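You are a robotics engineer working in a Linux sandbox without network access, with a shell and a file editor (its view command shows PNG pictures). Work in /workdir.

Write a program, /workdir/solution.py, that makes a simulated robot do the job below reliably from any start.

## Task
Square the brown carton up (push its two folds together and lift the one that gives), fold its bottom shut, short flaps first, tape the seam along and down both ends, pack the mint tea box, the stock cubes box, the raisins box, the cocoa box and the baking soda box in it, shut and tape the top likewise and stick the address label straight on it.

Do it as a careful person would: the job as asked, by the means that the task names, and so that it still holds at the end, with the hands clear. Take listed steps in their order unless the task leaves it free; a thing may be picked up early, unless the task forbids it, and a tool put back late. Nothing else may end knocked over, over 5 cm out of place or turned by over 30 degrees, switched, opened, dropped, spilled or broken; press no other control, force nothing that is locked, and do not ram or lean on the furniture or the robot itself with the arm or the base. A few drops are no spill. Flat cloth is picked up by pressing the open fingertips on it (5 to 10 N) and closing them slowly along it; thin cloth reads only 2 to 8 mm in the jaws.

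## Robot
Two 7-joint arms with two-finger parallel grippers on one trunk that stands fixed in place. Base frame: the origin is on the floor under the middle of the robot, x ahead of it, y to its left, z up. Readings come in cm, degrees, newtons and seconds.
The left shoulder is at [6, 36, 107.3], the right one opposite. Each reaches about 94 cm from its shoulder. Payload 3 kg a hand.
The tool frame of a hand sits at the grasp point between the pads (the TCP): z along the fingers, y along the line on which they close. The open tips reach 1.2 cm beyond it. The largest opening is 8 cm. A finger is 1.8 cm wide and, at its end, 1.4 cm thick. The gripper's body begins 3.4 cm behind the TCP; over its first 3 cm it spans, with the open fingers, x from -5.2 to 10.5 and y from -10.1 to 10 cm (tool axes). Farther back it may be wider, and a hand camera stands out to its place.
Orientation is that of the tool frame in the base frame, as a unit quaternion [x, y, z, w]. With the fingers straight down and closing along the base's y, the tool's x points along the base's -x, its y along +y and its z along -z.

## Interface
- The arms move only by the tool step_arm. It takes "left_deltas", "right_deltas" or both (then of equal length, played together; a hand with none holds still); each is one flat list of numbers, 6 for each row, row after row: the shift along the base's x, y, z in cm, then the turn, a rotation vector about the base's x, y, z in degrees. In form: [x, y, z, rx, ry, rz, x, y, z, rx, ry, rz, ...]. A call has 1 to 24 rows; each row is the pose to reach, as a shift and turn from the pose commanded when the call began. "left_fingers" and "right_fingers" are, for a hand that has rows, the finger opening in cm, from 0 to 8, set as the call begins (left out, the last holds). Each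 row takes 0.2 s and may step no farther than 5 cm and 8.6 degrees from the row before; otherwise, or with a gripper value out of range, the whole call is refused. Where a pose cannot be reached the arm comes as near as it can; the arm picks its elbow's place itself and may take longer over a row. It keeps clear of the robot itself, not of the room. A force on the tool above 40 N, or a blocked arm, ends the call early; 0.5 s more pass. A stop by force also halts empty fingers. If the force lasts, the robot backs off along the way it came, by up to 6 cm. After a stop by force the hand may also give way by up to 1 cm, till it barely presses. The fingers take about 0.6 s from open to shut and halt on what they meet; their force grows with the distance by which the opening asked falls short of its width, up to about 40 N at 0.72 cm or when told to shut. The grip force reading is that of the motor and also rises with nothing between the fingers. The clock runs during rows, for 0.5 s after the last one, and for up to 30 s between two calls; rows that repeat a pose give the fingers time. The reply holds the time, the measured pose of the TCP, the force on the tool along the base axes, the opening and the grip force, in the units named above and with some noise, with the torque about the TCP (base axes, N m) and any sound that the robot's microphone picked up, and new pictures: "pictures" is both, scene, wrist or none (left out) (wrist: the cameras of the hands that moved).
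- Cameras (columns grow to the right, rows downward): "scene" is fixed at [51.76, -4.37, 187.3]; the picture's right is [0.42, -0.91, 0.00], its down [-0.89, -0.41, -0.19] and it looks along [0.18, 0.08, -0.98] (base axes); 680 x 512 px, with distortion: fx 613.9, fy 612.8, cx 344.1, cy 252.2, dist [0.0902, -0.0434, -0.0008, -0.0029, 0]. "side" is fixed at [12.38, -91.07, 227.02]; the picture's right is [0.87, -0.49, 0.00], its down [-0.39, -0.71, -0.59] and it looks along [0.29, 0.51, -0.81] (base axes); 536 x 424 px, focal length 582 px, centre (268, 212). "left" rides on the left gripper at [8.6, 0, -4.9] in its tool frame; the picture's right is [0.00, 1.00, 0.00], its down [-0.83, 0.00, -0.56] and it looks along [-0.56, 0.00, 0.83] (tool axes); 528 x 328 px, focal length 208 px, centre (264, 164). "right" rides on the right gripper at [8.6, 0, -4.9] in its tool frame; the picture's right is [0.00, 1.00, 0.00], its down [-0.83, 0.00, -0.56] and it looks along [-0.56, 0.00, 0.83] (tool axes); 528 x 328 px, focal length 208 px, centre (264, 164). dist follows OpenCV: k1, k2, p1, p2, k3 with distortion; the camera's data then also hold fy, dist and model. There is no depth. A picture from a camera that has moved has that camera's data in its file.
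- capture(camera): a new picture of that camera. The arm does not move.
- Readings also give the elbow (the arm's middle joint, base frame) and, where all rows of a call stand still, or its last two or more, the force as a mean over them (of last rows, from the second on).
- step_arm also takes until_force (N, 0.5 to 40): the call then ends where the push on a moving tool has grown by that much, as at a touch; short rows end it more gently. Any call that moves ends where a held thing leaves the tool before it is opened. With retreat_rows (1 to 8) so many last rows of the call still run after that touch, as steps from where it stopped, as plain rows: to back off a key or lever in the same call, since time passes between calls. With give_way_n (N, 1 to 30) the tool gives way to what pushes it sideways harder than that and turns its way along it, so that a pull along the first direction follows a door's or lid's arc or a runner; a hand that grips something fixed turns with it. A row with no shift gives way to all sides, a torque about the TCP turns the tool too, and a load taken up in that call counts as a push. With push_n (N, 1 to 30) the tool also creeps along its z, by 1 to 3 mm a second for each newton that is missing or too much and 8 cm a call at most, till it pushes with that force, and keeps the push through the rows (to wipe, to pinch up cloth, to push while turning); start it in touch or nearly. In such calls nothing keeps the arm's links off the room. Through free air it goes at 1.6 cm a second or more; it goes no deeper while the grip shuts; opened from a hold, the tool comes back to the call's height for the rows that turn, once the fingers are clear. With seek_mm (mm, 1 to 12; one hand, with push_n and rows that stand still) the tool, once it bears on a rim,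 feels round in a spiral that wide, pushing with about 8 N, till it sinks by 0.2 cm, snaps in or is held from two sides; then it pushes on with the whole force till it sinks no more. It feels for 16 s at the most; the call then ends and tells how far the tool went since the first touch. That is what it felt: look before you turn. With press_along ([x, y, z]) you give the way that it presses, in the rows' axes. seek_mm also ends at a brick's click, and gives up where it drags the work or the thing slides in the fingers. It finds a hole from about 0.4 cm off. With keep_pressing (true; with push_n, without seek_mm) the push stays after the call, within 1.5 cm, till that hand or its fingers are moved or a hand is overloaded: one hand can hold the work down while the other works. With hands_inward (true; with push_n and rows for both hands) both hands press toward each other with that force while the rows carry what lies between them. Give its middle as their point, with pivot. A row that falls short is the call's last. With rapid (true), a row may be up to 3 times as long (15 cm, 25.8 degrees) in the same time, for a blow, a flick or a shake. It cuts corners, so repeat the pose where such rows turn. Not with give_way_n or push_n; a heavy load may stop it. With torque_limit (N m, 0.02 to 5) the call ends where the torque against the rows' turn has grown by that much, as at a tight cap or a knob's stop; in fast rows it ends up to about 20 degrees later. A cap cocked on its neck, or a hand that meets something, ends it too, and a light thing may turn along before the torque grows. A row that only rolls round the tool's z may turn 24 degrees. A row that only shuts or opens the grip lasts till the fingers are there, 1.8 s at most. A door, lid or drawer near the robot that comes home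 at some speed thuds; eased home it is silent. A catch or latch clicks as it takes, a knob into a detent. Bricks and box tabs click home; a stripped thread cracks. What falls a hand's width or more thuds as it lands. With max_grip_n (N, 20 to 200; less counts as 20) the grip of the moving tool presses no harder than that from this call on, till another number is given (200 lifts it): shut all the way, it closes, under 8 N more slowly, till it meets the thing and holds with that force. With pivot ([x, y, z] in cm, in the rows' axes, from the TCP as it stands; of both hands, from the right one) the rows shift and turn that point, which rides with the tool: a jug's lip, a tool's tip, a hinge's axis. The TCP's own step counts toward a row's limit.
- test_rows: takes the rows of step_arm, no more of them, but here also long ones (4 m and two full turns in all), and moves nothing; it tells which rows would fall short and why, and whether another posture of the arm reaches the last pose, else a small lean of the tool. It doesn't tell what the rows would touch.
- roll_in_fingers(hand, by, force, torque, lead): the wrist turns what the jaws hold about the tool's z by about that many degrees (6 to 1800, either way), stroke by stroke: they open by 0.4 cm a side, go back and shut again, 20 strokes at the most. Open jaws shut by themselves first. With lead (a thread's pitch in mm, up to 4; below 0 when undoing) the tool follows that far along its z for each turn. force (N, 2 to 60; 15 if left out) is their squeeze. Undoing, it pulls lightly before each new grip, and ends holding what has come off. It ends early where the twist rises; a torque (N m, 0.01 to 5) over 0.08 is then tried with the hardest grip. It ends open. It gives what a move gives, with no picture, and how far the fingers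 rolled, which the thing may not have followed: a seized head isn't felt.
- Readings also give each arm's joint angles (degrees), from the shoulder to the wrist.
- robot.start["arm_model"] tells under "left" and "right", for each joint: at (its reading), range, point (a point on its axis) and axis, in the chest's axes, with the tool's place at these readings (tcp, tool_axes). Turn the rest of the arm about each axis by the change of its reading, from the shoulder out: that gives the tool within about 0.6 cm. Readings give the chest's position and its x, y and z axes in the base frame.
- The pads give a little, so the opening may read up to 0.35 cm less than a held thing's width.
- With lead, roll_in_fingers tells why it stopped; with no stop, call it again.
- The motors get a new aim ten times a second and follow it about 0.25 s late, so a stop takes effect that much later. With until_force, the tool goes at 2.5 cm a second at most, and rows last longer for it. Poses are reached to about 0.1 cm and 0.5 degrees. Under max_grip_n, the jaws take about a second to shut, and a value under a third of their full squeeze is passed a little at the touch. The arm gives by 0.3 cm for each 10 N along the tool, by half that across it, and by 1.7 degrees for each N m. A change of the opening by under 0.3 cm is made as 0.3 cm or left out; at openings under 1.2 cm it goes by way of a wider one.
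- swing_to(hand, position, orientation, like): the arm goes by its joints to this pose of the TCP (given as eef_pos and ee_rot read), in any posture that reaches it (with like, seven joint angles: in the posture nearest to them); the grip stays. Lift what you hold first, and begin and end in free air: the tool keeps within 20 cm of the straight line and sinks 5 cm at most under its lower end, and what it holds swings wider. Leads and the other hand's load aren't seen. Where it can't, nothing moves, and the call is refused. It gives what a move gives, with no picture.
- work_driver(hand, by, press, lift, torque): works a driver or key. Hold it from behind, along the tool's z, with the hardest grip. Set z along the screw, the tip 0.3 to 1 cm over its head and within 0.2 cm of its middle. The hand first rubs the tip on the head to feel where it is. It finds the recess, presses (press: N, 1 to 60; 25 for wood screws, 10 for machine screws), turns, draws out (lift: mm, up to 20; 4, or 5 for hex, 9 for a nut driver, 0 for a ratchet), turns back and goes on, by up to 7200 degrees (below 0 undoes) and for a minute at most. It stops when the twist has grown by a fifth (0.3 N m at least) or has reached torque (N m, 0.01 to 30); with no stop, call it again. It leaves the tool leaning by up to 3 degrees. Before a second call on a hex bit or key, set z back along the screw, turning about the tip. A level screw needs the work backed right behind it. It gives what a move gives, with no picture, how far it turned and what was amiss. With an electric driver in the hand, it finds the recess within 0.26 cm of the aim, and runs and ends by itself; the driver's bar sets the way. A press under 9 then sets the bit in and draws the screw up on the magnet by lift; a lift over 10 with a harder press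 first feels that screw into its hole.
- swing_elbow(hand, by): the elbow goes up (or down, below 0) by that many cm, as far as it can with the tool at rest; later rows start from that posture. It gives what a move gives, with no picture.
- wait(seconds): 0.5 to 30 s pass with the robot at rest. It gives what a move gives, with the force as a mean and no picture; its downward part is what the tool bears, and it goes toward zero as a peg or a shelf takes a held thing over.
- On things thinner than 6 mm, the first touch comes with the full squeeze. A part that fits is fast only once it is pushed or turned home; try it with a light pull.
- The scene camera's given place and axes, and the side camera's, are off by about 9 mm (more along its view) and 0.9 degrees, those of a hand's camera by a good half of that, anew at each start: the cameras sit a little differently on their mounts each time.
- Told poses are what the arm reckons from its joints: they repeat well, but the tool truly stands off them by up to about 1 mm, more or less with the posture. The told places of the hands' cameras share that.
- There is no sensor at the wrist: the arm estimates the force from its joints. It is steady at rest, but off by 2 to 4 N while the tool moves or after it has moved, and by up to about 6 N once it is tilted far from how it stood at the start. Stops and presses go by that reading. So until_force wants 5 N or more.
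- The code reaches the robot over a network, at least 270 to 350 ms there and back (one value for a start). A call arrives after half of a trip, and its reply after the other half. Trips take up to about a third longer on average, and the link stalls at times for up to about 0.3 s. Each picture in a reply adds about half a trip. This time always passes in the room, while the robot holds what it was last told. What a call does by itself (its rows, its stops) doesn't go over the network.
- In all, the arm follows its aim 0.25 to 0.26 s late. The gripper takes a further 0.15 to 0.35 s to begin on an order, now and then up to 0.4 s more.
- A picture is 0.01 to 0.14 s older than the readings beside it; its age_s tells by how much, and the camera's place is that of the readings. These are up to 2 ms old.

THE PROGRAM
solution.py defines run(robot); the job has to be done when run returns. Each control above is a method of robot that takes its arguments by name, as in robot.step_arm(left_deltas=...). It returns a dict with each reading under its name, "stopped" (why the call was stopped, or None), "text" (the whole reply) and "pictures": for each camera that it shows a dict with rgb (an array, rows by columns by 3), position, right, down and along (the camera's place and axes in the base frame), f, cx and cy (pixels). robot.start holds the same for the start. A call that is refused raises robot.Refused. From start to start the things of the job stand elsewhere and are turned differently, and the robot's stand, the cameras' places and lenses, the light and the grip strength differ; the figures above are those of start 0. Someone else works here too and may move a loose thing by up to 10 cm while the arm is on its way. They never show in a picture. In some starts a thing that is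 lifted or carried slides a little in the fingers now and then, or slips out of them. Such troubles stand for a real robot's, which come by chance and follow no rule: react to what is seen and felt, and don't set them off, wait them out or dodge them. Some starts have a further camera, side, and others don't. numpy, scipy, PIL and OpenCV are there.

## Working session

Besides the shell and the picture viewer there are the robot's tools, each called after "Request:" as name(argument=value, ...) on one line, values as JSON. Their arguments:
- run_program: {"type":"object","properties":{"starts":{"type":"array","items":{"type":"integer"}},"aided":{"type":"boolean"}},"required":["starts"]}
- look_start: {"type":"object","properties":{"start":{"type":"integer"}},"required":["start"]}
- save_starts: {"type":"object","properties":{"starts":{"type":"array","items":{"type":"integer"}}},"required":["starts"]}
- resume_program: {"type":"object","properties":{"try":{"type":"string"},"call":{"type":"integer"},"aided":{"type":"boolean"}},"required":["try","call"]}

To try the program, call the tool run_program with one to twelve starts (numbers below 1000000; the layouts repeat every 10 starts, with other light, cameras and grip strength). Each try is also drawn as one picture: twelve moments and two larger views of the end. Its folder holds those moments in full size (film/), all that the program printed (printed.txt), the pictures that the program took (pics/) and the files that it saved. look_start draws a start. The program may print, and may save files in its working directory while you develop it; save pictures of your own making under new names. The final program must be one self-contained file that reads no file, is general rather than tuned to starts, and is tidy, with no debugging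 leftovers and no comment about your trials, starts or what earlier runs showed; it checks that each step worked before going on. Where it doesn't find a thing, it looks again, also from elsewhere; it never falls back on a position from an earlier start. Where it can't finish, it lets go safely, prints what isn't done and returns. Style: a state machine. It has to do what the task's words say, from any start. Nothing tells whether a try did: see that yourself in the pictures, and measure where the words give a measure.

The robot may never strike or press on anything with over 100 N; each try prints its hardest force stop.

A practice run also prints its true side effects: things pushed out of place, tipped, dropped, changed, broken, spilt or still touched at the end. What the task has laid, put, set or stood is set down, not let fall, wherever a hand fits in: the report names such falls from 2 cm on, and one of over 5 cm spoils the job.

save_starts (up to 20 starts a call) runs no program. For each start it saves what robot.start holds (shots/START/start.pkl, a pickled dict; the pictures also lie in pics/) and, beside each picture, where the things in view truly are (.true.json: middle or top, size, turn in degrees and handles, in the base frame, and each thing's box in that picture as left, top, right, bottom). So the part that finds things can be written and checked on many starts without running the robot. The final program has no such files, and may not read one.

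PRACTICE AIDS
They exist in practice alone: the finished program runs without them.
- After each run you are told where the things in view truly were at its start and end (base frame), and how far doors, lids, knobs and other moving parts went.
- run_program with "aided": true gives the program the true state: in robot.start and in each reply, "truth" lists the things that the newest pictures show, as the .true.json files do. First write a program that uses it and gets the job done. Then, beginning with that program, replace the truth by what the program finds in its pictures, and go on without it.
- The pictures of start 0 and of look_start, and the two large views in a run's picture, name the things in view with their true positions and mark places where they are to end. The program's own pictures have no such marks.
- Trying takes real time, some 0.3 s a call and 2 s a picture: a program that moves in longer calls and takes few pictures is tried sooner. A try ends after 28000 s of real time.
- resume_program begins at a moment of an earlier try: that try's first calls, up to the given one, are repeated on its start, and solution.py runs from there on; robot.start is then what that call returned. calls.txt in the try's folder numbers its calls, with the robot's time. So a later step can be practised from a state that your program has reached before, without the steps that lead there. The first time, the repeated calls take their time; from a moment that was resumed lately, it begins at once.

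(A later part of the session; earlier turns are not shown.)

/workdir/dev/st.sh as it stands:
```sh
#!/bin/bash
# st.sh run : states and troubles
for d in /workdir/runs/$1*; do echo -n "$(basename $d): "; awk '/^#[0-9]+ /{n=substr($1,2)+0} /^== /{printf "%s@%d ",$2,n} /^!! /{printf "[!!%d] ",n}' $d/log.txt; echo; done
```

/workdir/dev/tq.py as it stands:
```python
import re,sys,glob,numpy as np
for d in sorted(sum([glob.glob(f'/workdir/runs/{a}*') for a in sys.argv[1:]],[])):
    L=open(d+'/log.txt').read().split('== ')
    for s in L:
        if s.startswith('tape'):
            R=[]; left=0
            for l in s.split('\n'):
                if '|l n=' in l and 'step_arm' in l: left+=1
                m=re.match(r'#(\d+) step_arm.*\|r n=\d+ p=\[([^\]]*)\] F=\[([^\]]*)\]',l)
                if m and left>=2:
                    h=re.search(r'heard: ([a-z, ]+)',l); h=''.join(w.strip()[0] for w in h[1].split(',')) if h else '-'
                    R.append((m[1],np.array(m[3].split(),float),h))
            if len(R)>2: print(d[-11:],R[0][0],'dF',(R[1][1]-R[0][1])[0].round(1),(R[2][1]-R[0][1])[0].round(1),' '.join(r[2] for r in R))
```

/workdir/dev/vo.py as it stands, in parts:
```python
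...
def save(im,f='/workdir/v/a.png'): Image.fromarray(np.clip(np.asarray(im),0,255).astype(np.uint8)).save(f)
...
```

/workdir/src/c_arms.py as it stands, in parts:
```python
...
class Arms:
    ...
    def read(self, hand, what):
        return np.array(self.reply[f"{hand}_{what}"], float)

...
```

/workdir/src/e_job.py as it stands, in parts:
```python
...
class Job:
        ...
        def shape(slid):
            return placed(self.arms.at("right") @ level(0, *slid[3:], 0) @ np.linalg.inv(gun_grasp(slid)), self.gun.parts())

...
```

Request:
run_program(starts=[30,31,32,33], aided=true)

```text
start 30: the program ran to its end; ended at 239 s after 104 calls; force stops 0; side effects: none; picture: runs/089_start30/film.png
truly, at the start (base frame, cm): brown carton middle [72.5, 9.3, 74.2], turned -103.0 degrees; mint tea box middle [76.3, 29.6, 76.0], turned 160.0 degrees; brown carton inside top [68.2, 10.3, 81.8], turned -103.0 degrees; stock cubes box middle [65.1, 37.7, 75.3], turned 131.0 degrees; raisins box middle [93.8, 38.0, 75.6], turned -46.0 degrees; cocoa box middle [76.9, 38.8, 76.0], turned 24.0 degrees; baking soda box middle [88.9, 29.0, 75.5], turned 17.0 degrees; address label middle [62.3, -39.7, 81.5], turned -101.0 degrees; brown carton back bottom flap middle [60.5, -3.4, 75.1], turned to 0.0 degrees (shut 90.0, open 0.0); brown carton back wall middle [69.1, -5.4, 75.1], turned to 178.0 degrees (shut 90.0, open 0.0); brown carton front bottom flap middle [63.8, 11.2, 74.2], turned to 0.0 degrees (shut 90.0, open 0.0); brown carton back top flap middle [77.8, -7.3, 75.1], turned to 0.0 degrees (shut 90.0, open 0.0); brown carton left bottom flap middle [65.0, 14.6, 74.8], turned to 0.0 degrees (shut 90.0, open 0.0); label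 feeder middle [64.9, -40.1, 77.7], turned -101.0 degrees; green tape gun middle [80.2, -22.5, 76.9], turned -4.0 degrees; brown carton left wall middle [73.3, 12.7, 74.8], turned to 2.0 degrees (shut 90.0, open 0.0)
truly, at the end (base frame, cm): brown carton middle [64.5, 10.4, 86.6], turned -179.0 degrees; mint tea box middle [82.5, 32.1, 76.0], turned 46.0 degrees; brown carton inside top [64.7, 2.8, 91.1], turned -179.0 degrees; stock cubes box middle [65.1, 37.7, 75.3], turned 131.0 degrees; raisins box middle [93.8, 38.0, 75.6], turned -46.0 degrees; cocoa box middle [76.9, 38.8, 76.0], turned 24.0 degrees; baking soda box middle [88.9, 29.0, 75.5], turned 17.0 degrees; address label middle [62.3, -39.7, 81.5], turned -101.0 degrees; brown carton back wall middle [64.2, -4.9, 86.6], turned to 92.6 degrees (shut 90.0, open 0.0); brown carton back bottom flap middle [64.1, -2.0, 94.1], turned to 50.8 degrees (shut 90.0, open 0.0); green tape gun middle [92.8, -4.9, 76.8], turned -86.0 degrees; label feeder middle [64.9, -40.1, 77.7], turned -101.0 degrees; brown carton left wall middle [75.5, 3.0, 86.6], turned to 87.4 degrees (shut 90.0, open 0.0); brown carton left bottom flap middle [71.7, 3.1, 91.1], turned to 93.0 degrees (shut 90.0, open 0.0); brown carton back top flap middle [64.2, -4.9, 77.8], turned to -0.2 degrees (shut 90.0, open 0.0); brown carton left top flap middle [75.5, 3.0, 78.2], turned to -0.0 degrees (shut 90.0, open 0.0)
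truly, parts that move: brown carton back bottom flap turns from 90 (shut) to 0 (open) degrees: 0 at the start, -2.3 to 88.1 on the way, 50.8 at the end; brown carton back wall turns from 90 (shut) to 0 (open) degrees: 178 at the start, 45 to 178 on the way, 92.6 at the end; brown carton front bottom flap turns from 90 (shut) to 0 (open) degrees: 0 at the start, -1.4 to 88.7 on the way, 51.1 at the end; brown carton back top flap turns from 90 (shut) to 0 (open) degrees: 0 at the start, -0.2 to 1.3 on the way, -0.2 at the end; brown carton left bottom flap turns from 90 (shut) to 0 (open) degrees: 0 at the start, 0 to 153.9 on the way, 93 at the end; brown carton left wall turns from 90 (shut) to 0 (open) degrees: 2 at the start, 2 to 135 on the way, 87.4 at the end; brown carton right wall turns from 90 (shut) to 0 (open) degrees: 2 at the start, 2 to 135 on the way, 87.4 at the end; brown carton right top flap turns from 90 (shut) to 0 (open) degrees: -0 at the start, -0 to -0 on the way, -0 at the end
tape: the gun has slid in the fingers
Giving up: a move ended early: stopped in row 13 (right hand): the held thing left the tool; the commanded pose is now the measured one
Not done: tape its bottom; pack the boxes; fold its top shut; tape its top; stick the label on

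start 31: the program ran to its end; ended at 1059 s after 486 calls; force stops 0; side effects: none; picture: runs/089_start31/film.png
truly, at the start (base frame, cm): mint tea box middle [83.2, 30.3, 76.0], turned 168.0 degrees; brown carton inside top [66.5, 15.5, 81.8], turned -90.0 degrees; stock cubes box middle [59.7, 45.1, 75.3], turned 111.0 degrees; raisins box middle [69.4, 36.4, 75.6], turned 167.0 degrees; cocoa box middle [82.6, 39.1, 76.0], turned 175.0 degrees; baking soda box middle [89.3, 21.3, 75.5], turned -49.0 degrees; address label middle [74.1, -33.5, 81.5], turned -95.0 degrees; brown carton back bottom flap middle [62.1, 0.5, 75.1], turned to 0.0 degrees (shut 90.0, open 0.0); brown carton right bottom flap middle [62.5, -3.0, 74.4], turned to -0.0 degrees (shut 90.0, open 0.0); brown carton back wall middle [71.0, 0.5, 75.1], turned to 178.0 degrees (shut 90.0, open 0.0); green tape gun middle [70.5, -17.2, 76.9], turned -7.0 degrees; brown carton front bottom flap middle [62.1, 15.5, 74.2], turned to 0.0 degrees (shut 90.0, open 0.0); brown carton left bottom flap middle [62.5, 19.0, 74.8], turned to 0.0 degrees (shut 90.0, open 0.0); brown carton back top flap middle [79.9, 0.5, 75.1], turned to 0.0 degrees (shut 90.0, open 0.0); brown carton left wall middle [71.0, 19.0, 74.8], turned to 2.0 degrees (shut 90.0, open 0.0)
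truly, at the end (base frame, cm): brown carton middle [63.1, 12.1, 79.2], turned -9.0 degrees; mint tea box middle [62.7, 8.3, 76.3], turned 81.0 degrees; brown carton inside top [61.9, 4.5, 74.8], turned -9.0 degrees; stock cubes box middle [61.5, 0.7, 75.6], turned -99.0 degrees; raisins box middle [61.5, 0.5, 78.5], turned -99.0 degrees; cocoa box middle [62.7, 8.3, 80.3], turned -99.0 degrees; baking soda box middle [61.4, 0.4, 81.6], turned -99.0 degrees; address label middle [62.8, 7.9, 84.5], turned -100.0 degrees; brown carton left top flap middle [55.0, 5.8, 83.6], turned to 94.8 degrees (shut 90.0, open 0.0); brown carton left wall middle [51.2, 6.2, 79.2], turned to 87.5 degrees (shut 90.0, open 0.0); yellow ramekin middle [61.0, -48.0, 75.6], turned -90.0 degrees; brown carton front top flap middle [62.5, 8.3, 84.3], turned to 90.4 degrees (shut 90.0, open 0.0); drawer peg middle [59.0, -61.9, 78.9], turned -90.0 degrees
truly, parts that move: brown carton back bottom flap turns from 90 (shut) to 0 (open) degrees: 0 at the start, -2.2 to 90.5 on the way, 90 at the end; brown carton right bottom flap turns from 90 (shut) to 0 (open) degrees: -0 at the start, -0 to 157.3 on the way, 91.8 at the end; brown carton back wall turns from 90 (shut) to 0 (open) degrees: 178 at the start, 45.2 to 178 on the way, 92.5 at the end; brown carton front bottom flap turns from 90 (shut) to 0 (open) degrees: 0 at the start, -1.4 to 90.4 on the way, 90 at the end; brown carton left bottom flap turns from 90 (shut) to 0 (open) degrees: 0 at the start, 0 to 151.7 on the way, 89.7 at the end; brown carton back top flap turns from 90 (shut) to 0 (open) degrees: 0 at the start, -83.9 to 90.4 on the way, 90.2 at the end; brown carton left wall turns from 90 (shut) to 0 (open) degrees: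 2 at the start, 2 to 134.8 on the way, 87.5 at the end; brown carton right wall turns from 90 (shut) to 0 (open) degrees: 2 at the start, 2 to 134.8 on the way, 87.5 at the end
check_tape: tape is missing
The carton is packed, taped and labelled.

start 32: the program ran to its end; ended at 74 s after 29 calls; force stops 0; side effects: none; picture: runs/089_start32/film.png
truly, at the start (base frame, cm): brown carton middle [67.9, -2.0, 74.2], turned -70.0 degrees; mint tea box middle [75.6, 26.7, 76.0], turned -86.0 degrees; brown carton inside top [63.7, -3.5, 81.8], turned -70.0 degrees; stock cubes box middle [63.5, 16.4, 75.3], turned -5.0 degrees; raisins box middle [65.0, 30.9, 75.6], turned 44.0 degrees; cocoa box middle [92.5, 30.8, 76.0], turned 11.0 degrees; baking soda box middle [88.5, 19.9, 75.5], turned 106.0 degrees; address label middle [65.4, -49.0, 81.5], turned -90.0 degrees; brown carton back bottom flap middle [64.6, -19.1, 75.1], turned to 0.0 degrees (shut 90.0, open 0.0); brown carton right bottom flap middle [66.2, -22.3, 74.4], turned to -0.0 degrees (shut 90.0, open 0.0); brown carton back wall middle [73.0, -16.1, 75.1], turned to 178.0 degrees (shut 90.0, open 0.0); brown carton front bottom flap middle [59.5, -5.0, 74.2], turned to 0.0 degrees (shut 90.0, open 0.0); green tape gun middle [78.1, -33.3, 76.9], turned -2.0 degrees; brown carton left bottom flap middle [58.7, -1.6, 74.8], turned to 0.0 degrees (shut 90.0, open 0.0); brown carton back top flap middle [81.3, -13.0, 75.1], turned to 0.0 degrees (shut 90.0, open 0.0); label feeder middle [68.0, -49.0, 77.7], turned -90.0 degrees
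truly, at the end (base frame, cm): brown carton middle [67.9, -2.0, 74.2], turned -70.0 degrees; mint tea box middle [75.6, 26.7, 76.0], turned -86.0 degrees; brown carton inside top [63.7, -3.5, 81.8], turned -70.0 degrees; stock cubes box middle [64.3, 20.2, 75.3], turned 45.0 degrees; raisins box middle [65.0, 30.9, 75.6], turned 44.0 degrees; cocoa box middle [92.5, 30.8, 76.0], turned 11.0 degrees; baking soda box middle [88.5, 19.9, 75.5], turned 106.0 degrees; address label middle [65.4, -49.0, 81.5], turned -90.0 degrees; brown carton back bottom flap middle [64.6, -19.1, 75.1], turned to 0.0 degrees (shut 90.0, open 0.0)
truly, parts that move: brown carton back bottom flap turns from 90 (shut) to 0 (open) degrees: 0 at the start, 0 to 0 on the way, 0 at the end; brown carton right bottom flap turns from 90 (shut) to 0 (open) degrees: -0 at the start, -0 to -0 on the way, -0 at the end; brown carton back wall turns from 90 (shut) to 0 (open) degrees: 178 at the start, 178 to 178 on the way, 178 at the end; brown carton front bottom flap turns from 90 (shut) to 0 (open) degrees: 0 at the start, 0 to 0 on the way, 0 at the end; brown carton left bottom flap turns from 90 (shut) to 0 (open) degrees: 0 at the start, 0 to 0 on the way, 0 at the end; brown carton back top flap turns from 90 (shut) to 0 (open) degrees: 0 at the start, 0 to 0 on the way, 0 at the end; brown carton left wall turns from 90 (shut) to 0 (open) degrees: 2 at the start, 2 to 2 on the way, 2 at the end; brown carton left top flap turns from 90 (shut) to 0 (open) degrees: 0 at the start, 0 to 0 on the way, 0 at the end
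make_room: there is no room for the baking soda box
make_room: there is no room for the baking soda box
make_room: there is no room for the baking soda box
make_room: there is no room for the baking soda box
Giving up: too many tries
Not done: square the carton up; fold its bottom shut; tape its bottom; pack the boxes; fold its top shut; tape its top; stick the label on

start 33: the program ran to its end; ended at 1033 s after 475 calls; force stops 0; side effects: none; picture: runs/089_start33/film.png
truly, at the start (base frame, cm): mint tea box middle [57.7, 35.3, 76.0], turned -165.0 degrees; brown carton inside top [66.5, 20.5, 81.8], turned -90.0 degrees; stock cubes box middle [62.7, 50.3, 75.3], turned -129.0 degrees; raisins box middle [88.7, 26.0, 75.6], turned -89.0 degrees; cocoa box middle [69.6, 39.8, 76.0], turned -124.0 degrees; baking soda box middle [84.0, 48.5, 75.5], turned -159.0 degrees; address label middle [61.5, -28.0, 81.5], turned -90.0 degrees; brown carton left bottom flap middle [62.5, 24.0, 74.8], turned to 0.0 degrees (shut 90.0, open 0.0); brown carton front bottom flap middle [62.1, 20.5, 74.2], turned to 0.0 degrees (shut 90.0, open 0.0); brown carton left wall middle [71.0, 24.0, 74.8], turned to 2.0 degrees (shut 90.0, open 0.0); brown carton right bottom flap middle [62.5, 2.0, 74.4], turned to -0.0 degrees (shut 90.0, open 0.0); brown carton back bottom flap middle [62.1, 5.5, 75.1], turned to 0.0 degrees (shut 90.0, open 0.0); brown carton left top flap middle [79.5, 24.0, 74.8], turned to 0.0 degrees (shut 90.0, open 0.0); brown carton front top flap middle [79.9, 20.5, 74.2], turned to 0.0 degrees (shut 90.0, open 0.0); label feeder middle [64.1, -28.0, 77.7], turned -90.0 degrees
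truly, at the end (base frame, cm): brown carton middle [61.7, 13.3, 79.2], turned -12.0 degrees; mint tea box middle [61.5, 9.5, 76.3], turned -102.0 degrees; brown carton inside top [60.1, 5.8, 74.8], turned -12.0 degrees; stock cubes box middle [59.8, 2.0, 75.6], turned 78.0 degrees; raisins box middle [59.8, 1.8, 78.5], turned 78.0 degrees; cocoa box middle [61.5, 9.6, 80.3], turned -102.0 degrees; baking soda box middle [59.8, 1.7, 81.6], turned 78.0 degrees; address label middle [60.6, 9.4, 84.5], turned -101.0 degrees; brown carton left top flap middle [53.3, 7.4, 83.6], turned to 94.8 degrees (shut 90.0, open 0.0); brown carton left wall middle [49.5, 8.1, 79.2], turned to 87.5 degrees (shut 90.0, open 0.0); label feeder middle [64.1, -28.0, 77.7], turned -90.0 degrees; yellow ramekin middle [61.0, -43.0, 75.6], turned -90.0 degrees; brown carton front top flap middle [60.9, 9.6, 84.3], turned to 90.4 degrees (shut 90.0, open 0.0); drawer peg middle [59.0, -56.9, 78.9], turned -90.0 degrees; drawer peg middle [59.0, -61.1, 78.9], turned -90.0 degrees; brown carton left bottom flap middle [53.3, 7.4, 74.6], turned to 90.5 degrees (shut 90.0, open 0.0)
truly, parts that move: brown carton left bottom flap turns from 90 (shut) to 0 (open) degrees: 0 at the start, 0 to 155.3 on the way, 90.5 at the end; brown carton front bottom flap turns from 90 (shut) to 0 (open) degrees: 0 at the start, -1.4 to 90.4 on the way, 90 at the end; brown carton left wall turns from 90 (shut) to 0 (open) degrees: 2 at the start, 2 to 134.2 on the way, 87.5 at the end; brown carton right bottom flap turns from 90 (shut) to 0 (open) degrees: -0 at the start, -0 to 152.6 on the way, 89.7 at the end; brown carton back bottom flap turns from 90 (shut) to 0 (open) degrees: 0 at the start, -2.1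 to 90.4 on the way, 90 at the end; brown carton left top flap turns from 90 (shut) to 0 (open) degrees: 0 at the start, -39.3 to 157 on the way, 94.8 at the end; brown carton front top flap turns from 90 (shut) to 0 (open) degrees: 0 at the start, -84.7 to 90.4 on the way, 90.4 at the end; brown carton right wall turns from 90 (shut) to 0 (open) degrees: 2 at the start, 2 to 134.2 on the way, 87.5 at the end
make_room: the cocoa is not in the fingers
lay_label: a swing ended early: refused: it found no way there; nothing moved
The carton is packed, taped and labelled.
```

```bash
cd /workdir/dev; ./st.sh 089 | sed -E 's/pack@[0-9]+ pack/pack/g'; python3 tq.py 089; ls ../runs/089_start33/film | head -20; python3 - <<'E'
exec(open('/workdir/dev/vo.py').read())
ims=[np.asarray(Image.open(f'/workdir/runs/089_start{s}/film.png').convert('RGB')) for s in (31,33)]
print(ims[0].shape); h=ims[0].shape[0]
save(np.vstack([cv2.resize(i[int(h*.58):],None,fx=.7,fy=.7,interpolation=cv2.INTER_AREA) for i in ims]))
E
```

```text
089_start30: survey@0 make_room@14 slide_flat@24 make_room@34 slide_flat@34 square_up@34 stand_up@51 fold_short_flaps@70 fold_long_flaps@80 take_gun@91 tape@98 [!!102] 
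089_start31: survey@0 make_room@14 slide_flat@24 make_room@34 slide_flat@34 square_up@34 stand_up@51 fold_short_flaps@70 fold_long_flaps@85 take_gun@96 tape@103 return_gun@138 check_tape@143 turn_over@153 spread_flaps@173 pack@217 pack@248 pack@281 fold_short_flaps@305 fold_long_flaps@315 take_gun@327 tape@334 return_gun@369 check_tape@373 [!!383] take_gun@388 tape@395 return_gun@430 check_tape@435 take_label@445 lay_label@456 press_label@463 
089_start32: survey@0 make_room@14 [!!24] make_room@26 [!!26] make_room@27 [!!27] make_room@28 [!!28] 
089_start33: survey@0 make_room@14 [!!29] make_room@32 slide_flat@32 make_room@42 slide_flat@42 square_up@42 stand_up@59 fold_short_flaps@78 fold_long_flaps@88 take_gun@99 tape@114 return_gun@148 check_tape@159 turn_over@169 spread_flaps@188 pack@228 pack@256 pack@277 pack@298 fold_short_flaps@319 fold_long_flaps@329 take_gun@341 tape@372 return_gun@406 check_tape@417 take_label@427 lay_label@438 [!!441] lay_label@447 press_label@455 
089_start31 116 dF 4.2 4.7 - r r - r rr rrr - rr s -
089_start31 347 dF 6.8 4.5 - r r - r - rrr - rrsr s -
089_start31 408 dF 6.3 6.3 - r r - r rr s - rrsr s -
089_start33 126 dF 3.5 4.3 - r r - r rr rrr - rr s -
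089_start33 384 dF 3.8 1.4 - r rr - - rr rrr - rrsr s -
00_0s.png
01_71s.png
02_145s.png
03_294s.png
04_422s.png
05_508s.png
06_605s.png
07_706s.png
08_769s.png
09_880s.png
10_977s.png
11_1033s.png
(1000, 1280, 3)
```

View /workdir/v/a.png

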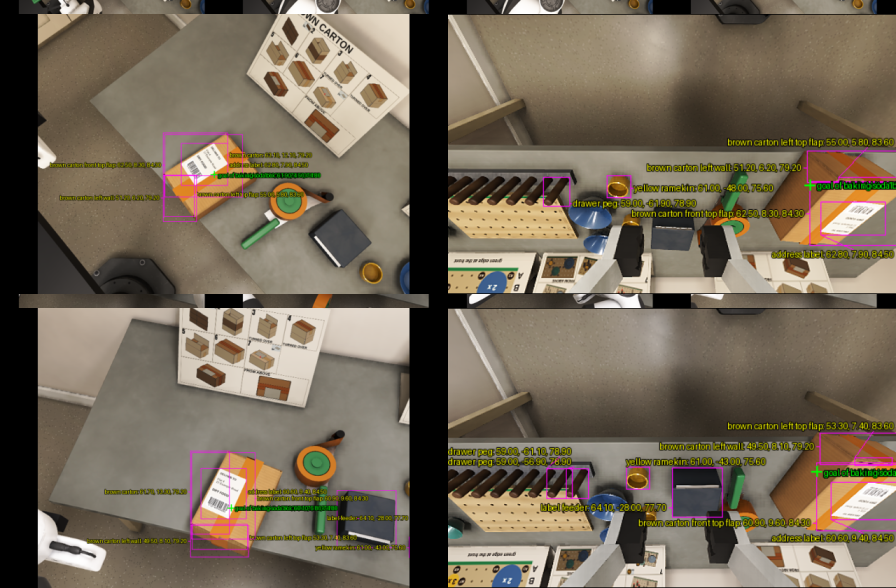

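```bash
cd /workdir; wc -l src/*; sed -n 1,430p src/e_job.py
```

```text
  100 src/a_head.py
  141 src/b_shapes.py
  238 src/c_arms.py
  257 src/d_vision.py
  866 src/e_job.py
 1602 total

# ----------------------------------------------------------------------------------------------------------- the job

STEPS = ("square the carton up", "fold its bottom shut", "tape its bottom", "pack the boxes", "fold its top shut",
         "tape its top", "stick the label on")
TRIES, VISITS = 4, 25
SEAM = -12
LABEL_PLACE = pose((0, 3.4, TOP))
GUN_GRASP, GUN_OPENING = pose((5.6, 0, 0), DOWN), 4.2
PRESS, TAIL = 0.35, 4.9
PACK_LEAN = 26
HOVER = 8
END = LONG / 2 + CARD
STACKS = {"mint tea": 1, "stock cubes": -1, "raisins": -1, "cocoa": 1, "baking soda": -1}
PINCH_PITCH, LAY_PITCH = 30, 42
SPREAD_OPEN = (-52, -22, -52, -22)
PARKED = {hand: pose((36, 34 * side, 106), DOWN) for hand, side in SIDES.items()}
PARKED_POSTURE = [0, -46, 0, 161, 0, 66, 0]
TAPING_POSTURE = {"right": [2, 44, 19, 70, 92, 54, 63]}
HOLDING_POSTURE = [14, 28, 0, 108, 77, 54, -135]
LABEL_POSTURE = [0, 5, 0, 155, 0, -20, -90]


@dataclasses.dataclass
class Held:
    """A thing in a hand: the hand's pose in the thing's frame, the width gripped and the opening that frees it."""
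    thing: Thing
    grasp: np.ndarray
    width: float
    opening: float


def inward_of(flap):
    return turn(Z, 90 * flap) @ Y


def leaning(flap, lean, camera):
    """Fingers down with the camera to this side, and the wrist leant out over a flap's hinge."""
    return turn(np.cross(inward_of(flap), Z), lean) @ axes(-Z, camera)


def flap_contact(flap, angle, reach, face=1):
    """A point on a flap's outer (1) or inner (-1) face and the normal there, in the carton's frame."""
    inward = inward_of(flap)
    hinge = -inward * (WIDE, LONG)[flap % 2] / 2 + Z * (LONG_HINGE, SHORT_HINGE)[flap % 2]
    outside = Z * sin(angle) - inward * cos(angle)
    return hinge + reach * (inward * sin(angle) + Z * cos(angle)) + outside * CARD * (face > 0), face * outside


def level_slope(corner):
    """The slope of the lower long wall at which both folds of a half-opened carton are equally high."""
    return np.degrees(np.arctan2(WIDE * sin(corner), LONG + WIDE * cos(corner)))


def on_folds(corner, slope, squeeze, slide=0.0, sink=0.0, lean=(0, 0)):
    """Both hands on the folds of a carton that is being opened, in the frame of the flat carton on the table."""
    low = np.array([0, (WIDE - LONG) / 2 + slide, CARD - sink])
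    out = Y * (0.3 * sin(corner / 2) - squeeze)
    left = low + LONG * np.array([0, cos(slope), sin(slope)]) + out
    right = low + WIDE * np.array([0, -cos(corner - slope), sin(corner - slope)]) - out
    upright = {"left": axes(-Z, Y), "right": turn(Z, -70) @ DOWN}
    tilt = {"left": turn(X, -lean[0]), "right": turn(X, lean[1])}
    return {"left": pose(left + tilt["left"] @ [0, 0.9, 1.0], tilt["left"] @ upright["left"]),
            "right": pose(right + tilt["right"] @ [0, -1.32, 0.5], tilt["right"] @ upright["right"])}


def gun_grasp(slid):
    return pose((-slid[0], 0, slid[1])) @ GUN_GRASP @ pose(R=turn(Y, slid[2]))


def gun_at(corner, x, height, tilt):
    """The tape gun with its roller along the end walls and over the seam, this high above the top; tilt 0 is straight down."""
    R = turn(Z, corner - 90) @ axes(-Y, sin(tilt) * X - cos(tilt) * Z)
    return pose(np.array([x, 0, TOP + height]) - R @ ROLLER, R)


def on_long_walls(turned, squeeze, lift):
    """Both hands on the long walls of a carton that is being turned over, in the frame of its place on the table."""
    height = np.interp(turned, [0, 180], [BOTTOM_UP - 1.6, UPRIGHT + 1.6]) - TABLE + lift
    hands = {}
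    for hand, side in SIDES.items():
        R = turn(Y, turned) @ axes(-side * Y, -Z) @ turn(Y, np.interp(turned, [0, 180], [36, -30]))
        hands[hand] = tip_on(R, np.array([0, side * (WIDE / 2 + CARD - squeeze), height]), side * Y)
    return hands


def on_label(past, height, pitch=LAY_PITCH):
    """The hand with its fingertips this far past the label's near end and this high above it, in the label's frame."""
    R = turn(Y, -pitch) @ axes(-Z, -Y)
    return pose(np.array([past - LABEL_LONG / 2, 0, height]) - TIP * R[:, 2], R)


def ways_of(frame, stances):
    return {hand: [frame @ stance[hand] for stance in stances] for hand in stances[0]}


def goals_of(frame, stance):
    return {hand: frame @ T for hand, T in stance.items()}


class Job:
    """Each state is a method that does one step, checks it and returns the next state."""

    def __init__(self, robot):
        self.arms = Arms(robot)
        self.lenses = {camera: np.zeros(7) for camera in ("scene",) + HANDS}
        self.carton = Carton([70, 4, 0, 2, 0, 0, 0, 0])
        self.gun, self.label = Gun([66, -25, 0]), Label([66, -38, 0])
        self.boxes = [Box(name, [72, 30, 0]) for name in BOXES]
        self.packed, self.held, self.steps = [], {}, list(STEPS)
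        self.edge = self.left_limit = self.spot = self.gun_home = None

    # Looking

    def view(self, camera):
        picture = self.arms.robot.capture(camera=camera)["pictures"][camera]
        return View(picture, self.lenses[camera], self.arms.solids(forearms=camera == "scene"))

    def things(self):
        return [self.carton, self.gun, self.label] + self.boxes

    def obstacles(self, *but):
        return [solid for thing in self.things() if thing not in but for solid in thing.solids()]

    def floor(self):
        """A height at which a hand passes over everything."""
        return np.vstack(self.obstacles())[:, 2].max() + 2.5

    def travel(self, goals, like=None, **options):
        """Takes hands to their goals over everything, but a load as low as the things on its way allow."""
        for hand in self.held if list(self.held) == list(goals) else ():
            others = self.obstacles(self.held[hand].thing)
            for floor in np.arange(TABLE + 2.5, self.floor(), 3):
                way = self.arms.route(hand, goals[hand], floor, (like or {}).get(hand))
                if way and self.arms.clears(hand, way[:-1], others) and self.arms.apart({hand: way}):
                    if self.arms.follow({hand: way}, **options):
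                        return
                    break
        self.arms.travel(goals, self.floor(), like=like, **options)

    def park(self, *hands):
        """Takes hands out of the way, and their arms back to an easy posture if they have drifted from it."""
        self.travel({hand: PARKED[hand] for hand in hands or HANDS})
        for hand in hands or HANDS:
            if hand not in self.held and np.abs(self.arms.read(hand, "joint angles") - PARKED_POSTURE).max() > 22:
                self.arms.swing(hand, PARKED[hand], PARKED_POSTURE)

    def views_from(self, target, stations):
        """The views of hands that look at the target from these azimuths (each to its own side), elevations and distances."""
        goals = {}
        for hand, (azimuth, elevation, away) in stations.items():
            tries = (view_pose(target, SIDES[hand] * (azimuth + by), elevation - by / 4, away + by / 5) for by in range(0, 80, 10))
            goals[hand] = next((T for T in tries if self.arms.reaches(hand, T)), None)
        goals = {hand: self.arms.raised(hand, T, self.floor()) for hand, T in goals.items() if T is not None}
        self.travel(goals)
        return [self.view(hand) for hand in goals]

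    def look_for(self, thing, views, hands, radius=14):
        """Finds a thing in these views, or else from above and from other sides."""
        taken = self.carton.solids() + self.gun.solids() if thing in self.boxes else []
        if locate(thing, views, radius, taken):
            return
        self.park()
        views = [self.view("scene")]
        for station, hand in itertools.product(((160, 55, 34), (110, 45, 34)), hands):
            if locate(thing, views, 28, taken):
                return
            views = self.views_from(thing.pose()[:3, 3], {hand: station}) + views
            self.park(hand)
        expect(locate(thing, views, 28, taken), f"the {thing.name} is not to be seen")

    def look_at_carton(self, corner=3.0, flaps=(6, 6, 6, 6)):
        """Measures the carton from both sides; corner and flaps say how far those angles may be from the expected."""
        self.carton.spread[3:] = corner, *flaps
        middle = self.carton.pose()[:3, 3]
        views = self.views_from(middle, {hand: (120 + side * self.carton.numbers[2], 42, 36) for hand, side in SIDES.items()})
        views.insert(0, self.view("scene"))
        self.look_for(self.carton, views, HANDS)
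        return views

    def approach_carton(self, stance, **options):
        """Takes the hands to a stance at the carton and makes sure from there that the carton has stayed in its place."""
        self.travel(stance(), **options)
        if not self.carton_in_place():
            self.look_at_carton()
            self.travel(stance(), **options)

    def carton_in_place(self):
        return fit(self.carton.shape, self.carton.numbers, self.carton.spread / 20, [self.view("scene")], reaches=(3, 3))[1] > LIKELY

    def take_carton(self):
        """Presses both hands on the standing carton's long walls; returns how far on_long_walls has turned for that."""
        turned = 180 * (self.carton.height == UPRIGHT)
        like = dict.fromkeys(HANDS, HOLDING_POSTURE + turned * np.eye(7)[6])
        self.park()
        self.approach_carton(lambda: goals_of(self.flat_frame(), on_long_walls(turned, -3, 0.1)), opening=8, like=like)
        for hand in HANDS:
            self.arms.lift_elbow(hand)
        self.arms.move(goals_of(self.flat_frame(), on_long_walls(turned, -0.3, 0)), step=1, hold=2)
        self.arms.move(goals_of(self.flat_frame(), on_long_walls(turned, 0.4, 0)), step=0.4, hold=3)
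        return turned

    def bring_carton_back(self):
        """Slides the standing carton back to its spot if it has left it."""
        if np.max(np.divide(gap(self.flat_frame(), self.flat_frame(self.spot)), (2.5, 7))) > 1:
            turned = self.take_carton()
            self.arms.move(ways_of(np.eye(4), [goals_of(blend(self.flat_frame(), self.flat_frame(self.spot), share), on_long_walls(turned, 0.4, 0.1))
                                               for share in np.linspace(0, 1, 6)]), step=1, degrees=2, hold=2)
            self.carton.numbers[:3] = self.spot
            self.arms.move(goals_of(self.flat_frame(), on_long_walls(turned, -4, 0.1)), step=1.5)
            self.look_at_carton()

    def flat_frame(self, numbers=None):
        return level(*(self.carton.numbers if numbers is None else numbers)[:3], TABLE)

    # Holding

    def take(self, hand, thing, width, opening):
        """Shuts the fingers on a thing of this width."""
        self.held[hand] = Held(thing, None, width, opening)
        self.note_grasp(hand, np.linalg.inv(thing.pose()) @ self.arms.aim[hand])
        self.arms.grip(hand, 0)
        expect(self.holds(hand), f"the {thing.name} is not in the fingers")

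    def note_grasp(self, hand, grasp):
        thing, self.held[hand].grasp = self.held[hand].thing, grasp
        self.arms.load[hand] = [apply(np.linalg.inv(thing.pose() @ grasp), solid) for solid in thing.solids()]

    def holds(self, hand):
        return abs(self.arms.read(hand, "opening") - self.held[hand].width) < min(0.6, self.held[hand].width - 0.08)

    def let_go(self, hand):
        self.arms.load[hand] = []
        self.arms.grip(hand, self.held.pop(hand).opening)

    def set_down(self, hand, T):
        """Carries what the hand holds to this pose of the hand, lowers it until it stands, lets go and rises."""
        self.travel({hand: shifted(T, Z * 3)}, step=3.5, degrees=7)
        expect(self.holds(hand), f"the {self.held[hand].thing.name} has left the fingers")
        self.arms.touch(hand, shifted(T, -Z * 1.5), step=0.2, force=7)
        self.let_go(hand)
        self.arms.shift([hand], Z * 5, step=2)

    # Boxes

    def grasps(self, box, packing):
        """Poses of the left hand round a box, in its frame, with their openings.

        For packing it is taken high up and off its middle, so that the hand fits into the carton with it.
        """
        back, depth = (5.4 - box.size[0] / 2, 1.0) if packing else (0, min(1.8, box.size[2] - 1.3))
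        for lean in (PACK_LEAN,) if packing else (0, 15, 28, 40, 50, -15):
            for quarter in (0, 2) if packing else range(4):
                R = turn(Z, 90 * quarter) @ turn(Y, -lean) @ axes(-Z, X)
                tips = turn(Z, 90 * quarter) @ [-back, 0, box.size[2] / 2 - depth]
                yield pose(tips - TIP * R[:, 2], R), min(box.size[1 - quarter % 2] + 2, 8)

    def can_take(self, T, opening, obstacles):
        return (apply(T, np.vstack(hand_solids(opening)))[:, 2].min() > TABLE + 0.4
                and self.arms.reaches("left", T, shifted(T, Z * 22))
                and clearance(hand_at(opening, T, shifted(T, Z * HOVER)), obstacles) > 0.5)

    def usable_grasps(self, box, packing, obstacles, numbers=None):
        return (grasp for grasp in self.grasps(box, packing) if self.can_take(box.pose(numbers) @ grasp[0], grasp[1], obstacles))

    def hover(self, box, grasp, opening):
        """Takes the left hand over a box and looks at it from there; returns whether it stands where it was thought to."""
        before = box.pose()
        self.travel({"left": shifted(before @ grasp, Z * HOVER)}, opening=opening)
        self.look_for(box, [self.view("left")], ["left"])
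        return np.max(np.divide(gap(before, box.pose()), (1.5, 10))) < 1 and gap(self.arms.aim["left"], before @ grasp)[0] < HOVER + 1

    def pick(self, box, grasp, opening):
        """Takes a box, unless it turns out to stand elsewhere."""
        if not self.hover(box, grasp, opening):
            return False
        T = box.pose() @ grasp
        self.arms.move({"left": [shifted(T, Z * 5), shifted(T, Z * 3)]}, step=2)
        expect(not self.arms.touch("left", T, step=0.6, force=10), f"the fingers do not get round the {box.name} box")
        self.take("left", box, np.abs(grasp[:3, 1]) @ box.size, opening)
        self.arms.shift(["left"], Z * 5, step=2)
        return True

    def drag(self, box):
        """Drags a box that the fingers do not get round, by its top, to the nearest place where they do."""
        others, top = self.obstacles(box), apply(box.pose(), Z * box.size[2] / 2)
        for far, way in itertools.product((4, 7, 10, 14), range(0, 360, 30)):
            by = far * np.array([cos(way), sin(way), 0])
            numbers = box.numbers + by
            swept = np.vstack(box.solids(box.numbers + by / 4) + box.solids(numbers))
            if self.on_table(numbers) and clearance([swept], others) > 0.5 and any(self.usable_grasps(box, False, others, numbers)):
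                for lean, side in itertools.product((0, 15, 28, 40, 50), (0, -30, 30, -60, 60, 90)):
                    T = tip_on(turn(Z, side) @ turn(Y, -lean) @ DOWN, top, Z)
                    if self.can_take(T, 0, others) and self.can_take(shifted(T, by), 0, others):
                        if self.hover(box, np.linalg.inv(box.pose()) @ T, 0):
                            self.arms.touch("left", shifted(T, -Z), step=0.4, force=6)
                            self.arms.move({"left": [shifted(self.arms.aim["left"], share * by - Z * 0.25) for share in (0, 1)]}, step=0.8)
                            self.arms.shift(["left"], Z * 5, step=2)
                            box.numbers = numbers
                        return
        raise Trouble(f"the {box.name} box cannot be reached")

    def on_table(self, place):
        return self.edge + 5 < place[0] < 94 and place[1] < self.left_limit + 1

    def move_aside(self, box, keep_out):
        """Sets a box down clear of the solids to keep out of, and where the hand can take it for packing."""
        others, opened = self.obstacles(box), self.opened_carton().solids()
        later = self.obstacles(box, self.carton) + opened
        places = [np.array([x, y, 0]) for x in np.arange(self.edge + 6, 86, 2.0) for y in np.arange(self.left_limit, self.spot[1] + 18, -2.0)]
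        places.sort(key=lambda place: np.hypot(*(place - box.numbers)[:2]) - 2 * min(place[1] - self.spot[1], 28))
        grasps = list(self.usable_grasps(box, False, others))
        if not grasps:
            return self.drag(box)
        for room, place, yaw in itertools.product((3, 1), places, (0, 180, 45, -135, -45, 135, 90, -90)):
            numbers = place + [0, 0, yaw]
            if clearance(box.solids(numbers), others + keep_out) > room and any(self.usable_grasps(box, True, later, numbers)):
                for grasp, opening in grasps:
                    if self.can_take(box.pose(numbers) @ grasp, opening, others):
                        if self.pick(box, grasp, opening):
                            self.set_down("left", box.pose(numbers) @ grasp)
                            box.numbers = numbers
                        return
        raise Trouble(f"there is no room for the {box.name} box")

    # The tape gun

    def look_at_gun(self):
        """Takes the right hand over the gun's handle and measures the gun from there."""
        for _ in range(3):
            before = self.gun.pose()
            self.travel({"right": before @ shifted(GUN_GRASP, Z * 12)}, opening=GUN_OPENING)
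            view = self.view("right")
            self.look_for(self.gun, [view], ["right"])
            if gap(before, self.gun.pose())[0] < 1.5 and gap(self.arms.aim["right"], before @ GUN_GRASP)[0] < 13:
                return
        raise Trouble("the tape gun does not stay in its place")

    def free_place(self, numbers):
        """The nearest place for the gun at which the hand has room to take it deep in the fingers."""
        others = self.obstacles(self.gun)
        moves = sorted((np.array([x, y, 0]) for x in np.arange(-9, 9.5) for y in np.arange(-9, 9.5)), key=np.linalg.norm)
        for by in moves:
            T = self.gun.pose(numbers + by) @ GUN_GRASP
            room = hand_at(GUN_OPENING, T, shifted(T, Z * HOVER))
            if clearance(room + self.gun.solids(numbers + by), others) > 0.8 or (not by.any() and clearance(room, others) > 0.3):
                return numbers + by
        raise Trouble("there is no room for the hand at the tape gun")

    def grip_gun(self, grasp):
        T = self.gun.pose() @ grasp
        self.arms.move({"right": shifted(T, Z * 3.5)}, step=2.5)
        expect(not self.arms.touch("right", T, step=0.6, force=10), "the fingers do not get round the gun's handle")
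        self.take("right", self.gun, 2.2, GUN_OPENING)

    def follow_gun(self):
        """Measures how the gun lies in the fingers, and notes that if it has slid; returns whether the grip is still good."""
        def shape(slid):
            return placed(self.arms.at("right") @ level(0, *slid[3:], 0) @ np.linalg.inv(gun_grasp(slid)), self.gun.parts())

        view, slid, support = self.view("right"), None, -1
        view.robot_solids = hand_at(2.2, self.arms.at("right"))
        for guess in itertools.product((0, 3, 6), (0, 2.5), (0, -15, 15, 35), (0,), (0, 5, -5)):
            if support < 0.75:
                fitted = fit(shape, guess, [2, 1, 8, 0.3, 3], [view], reaches=(20, 14, 14, 9, 9, 6, 4, 3, 3))
                slid, support = max((slid, support), fitted, key=lambda pair: pair[1])
        expect(self.holds("right") and support > LIKELY, "the gun has left the fingers")
        before, now = (apply(np.linalg.inv(grasp), ROLLER) for grasp in (self.held["right"].grasp, gun_grasp(slid)))
        if np.linalg.norm(now - before) > 0.8:
            self.note_grasp("right", gun_grasp(slid))
        return np.all(np.abs(slid[:3]) < (2, 1, 15))

    def slide_gun(self, numbers):
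        """Slides the gun over the table by the top of its handle, where the hand's body passes over the feeder."""
        grasp = shifted(GUN_GRASP, Z * 1.5)
        self.grip_gun(grasp)
        self.arms.move({"right": self.gun.pose(numbers) @ grasp}, step=0.6, degrees=3)
        self.let_go("right")
        self.gun.numbers = numbers.copy()
        self.arms.shift(["right"], Z * 5, step=2)

    # The flat carton

    def opened_carton(self):
        return Carton([*self.spot, 90, *SPREAD_OPEN], UPRIGHT)

    def opening_room(self, numbers):
        """The room that the flat carton takes up on its way to this place, and the hands at its folds there."""
        frame, slab = self.flat_frame(numbers), centred(HIGH + 2 * FLAP, LONG + WIDE, 1.5) + Z * 0.75
        room = [np.vstack([apply(self.flat_frame(), slab), apply(frame, slab)])]
        for stance in (on_folds(2, 0, -1.2), on_folds(98, 0.5, 0, slide=-11, lean=(38, 8))):
            room += hand_at(4, frame @ stance["left"]) + hand_at(0, frame @ stance["right"])
        return room

    def opening_place(self):
        """The place for the flat carton that needs the least moving about."""
        here = self.carton.numbers[:3]
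        fixed = self.gun.solids() + self.label.solids()
        places = [here] + [np.array([x, y, 0]) for x in np.arange(self.spot[0], 72, 2.0) for y in np.arange(-6, 20, 2.0)]
        margin = min(1, clearance(self.opening_room(here)[:1], fixed) - 0.2)
        best, least = None, np.inf
        for place in sorted(places, key=lambda place: np.hypot(*(place - here)[:2])):
            moved = place is not here
            cost = np.hypot(*(place - here)[:2]) + abs(place[2]) / 2 + 4 * moved
            if cost < least and abs(place[2]) < 10 and place[1] > -7:
                room = self.opening_room(place)
                if clearance(room[1:], fixed) > 0.6 + 0.6 * moved and clearance(room[:1], fixed) >= margin:
                    cost += 12 * sum(clearance(box.solids(), room) < 1 for box in self.boxes)
                    best, least = (place, cost) if cost < least else (best, least)
        expect(best is not None, "there is no room to open the carton")
        return best

    # States

    def survey(self):
        """Finds the flat carton, sets the cameras right by it, and finds everything else."""
        for lens in self.lenses.values():
            lens[:] = 0
        self.arms.travel(PARKED, 100, opening=8)
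        views = [self.view("scene")]
        places = search(views[0], self.carton.shape, self.carton.numbers, 25, self.carton.turns)
        if places:
            self.carton.numbers = places[0][0]
        middle = self.carton.pose()[:3, 3]
        near, beside, above = (165, 50, 36), (100, 36, 40), (135, 68, 30)
        for stations in ((near, beside), (beside, near), (beside, above), (above, beside)):
            views += self.views_from(middle, dict(zip(HANDS, stations)))
        if not places:
            self.look_for(self.carton, views[::-1], HANDS, radius=25)
        for reaches in ((20, 20, 14, 14, 9, 9, 6), (4, 3, 3)):
```

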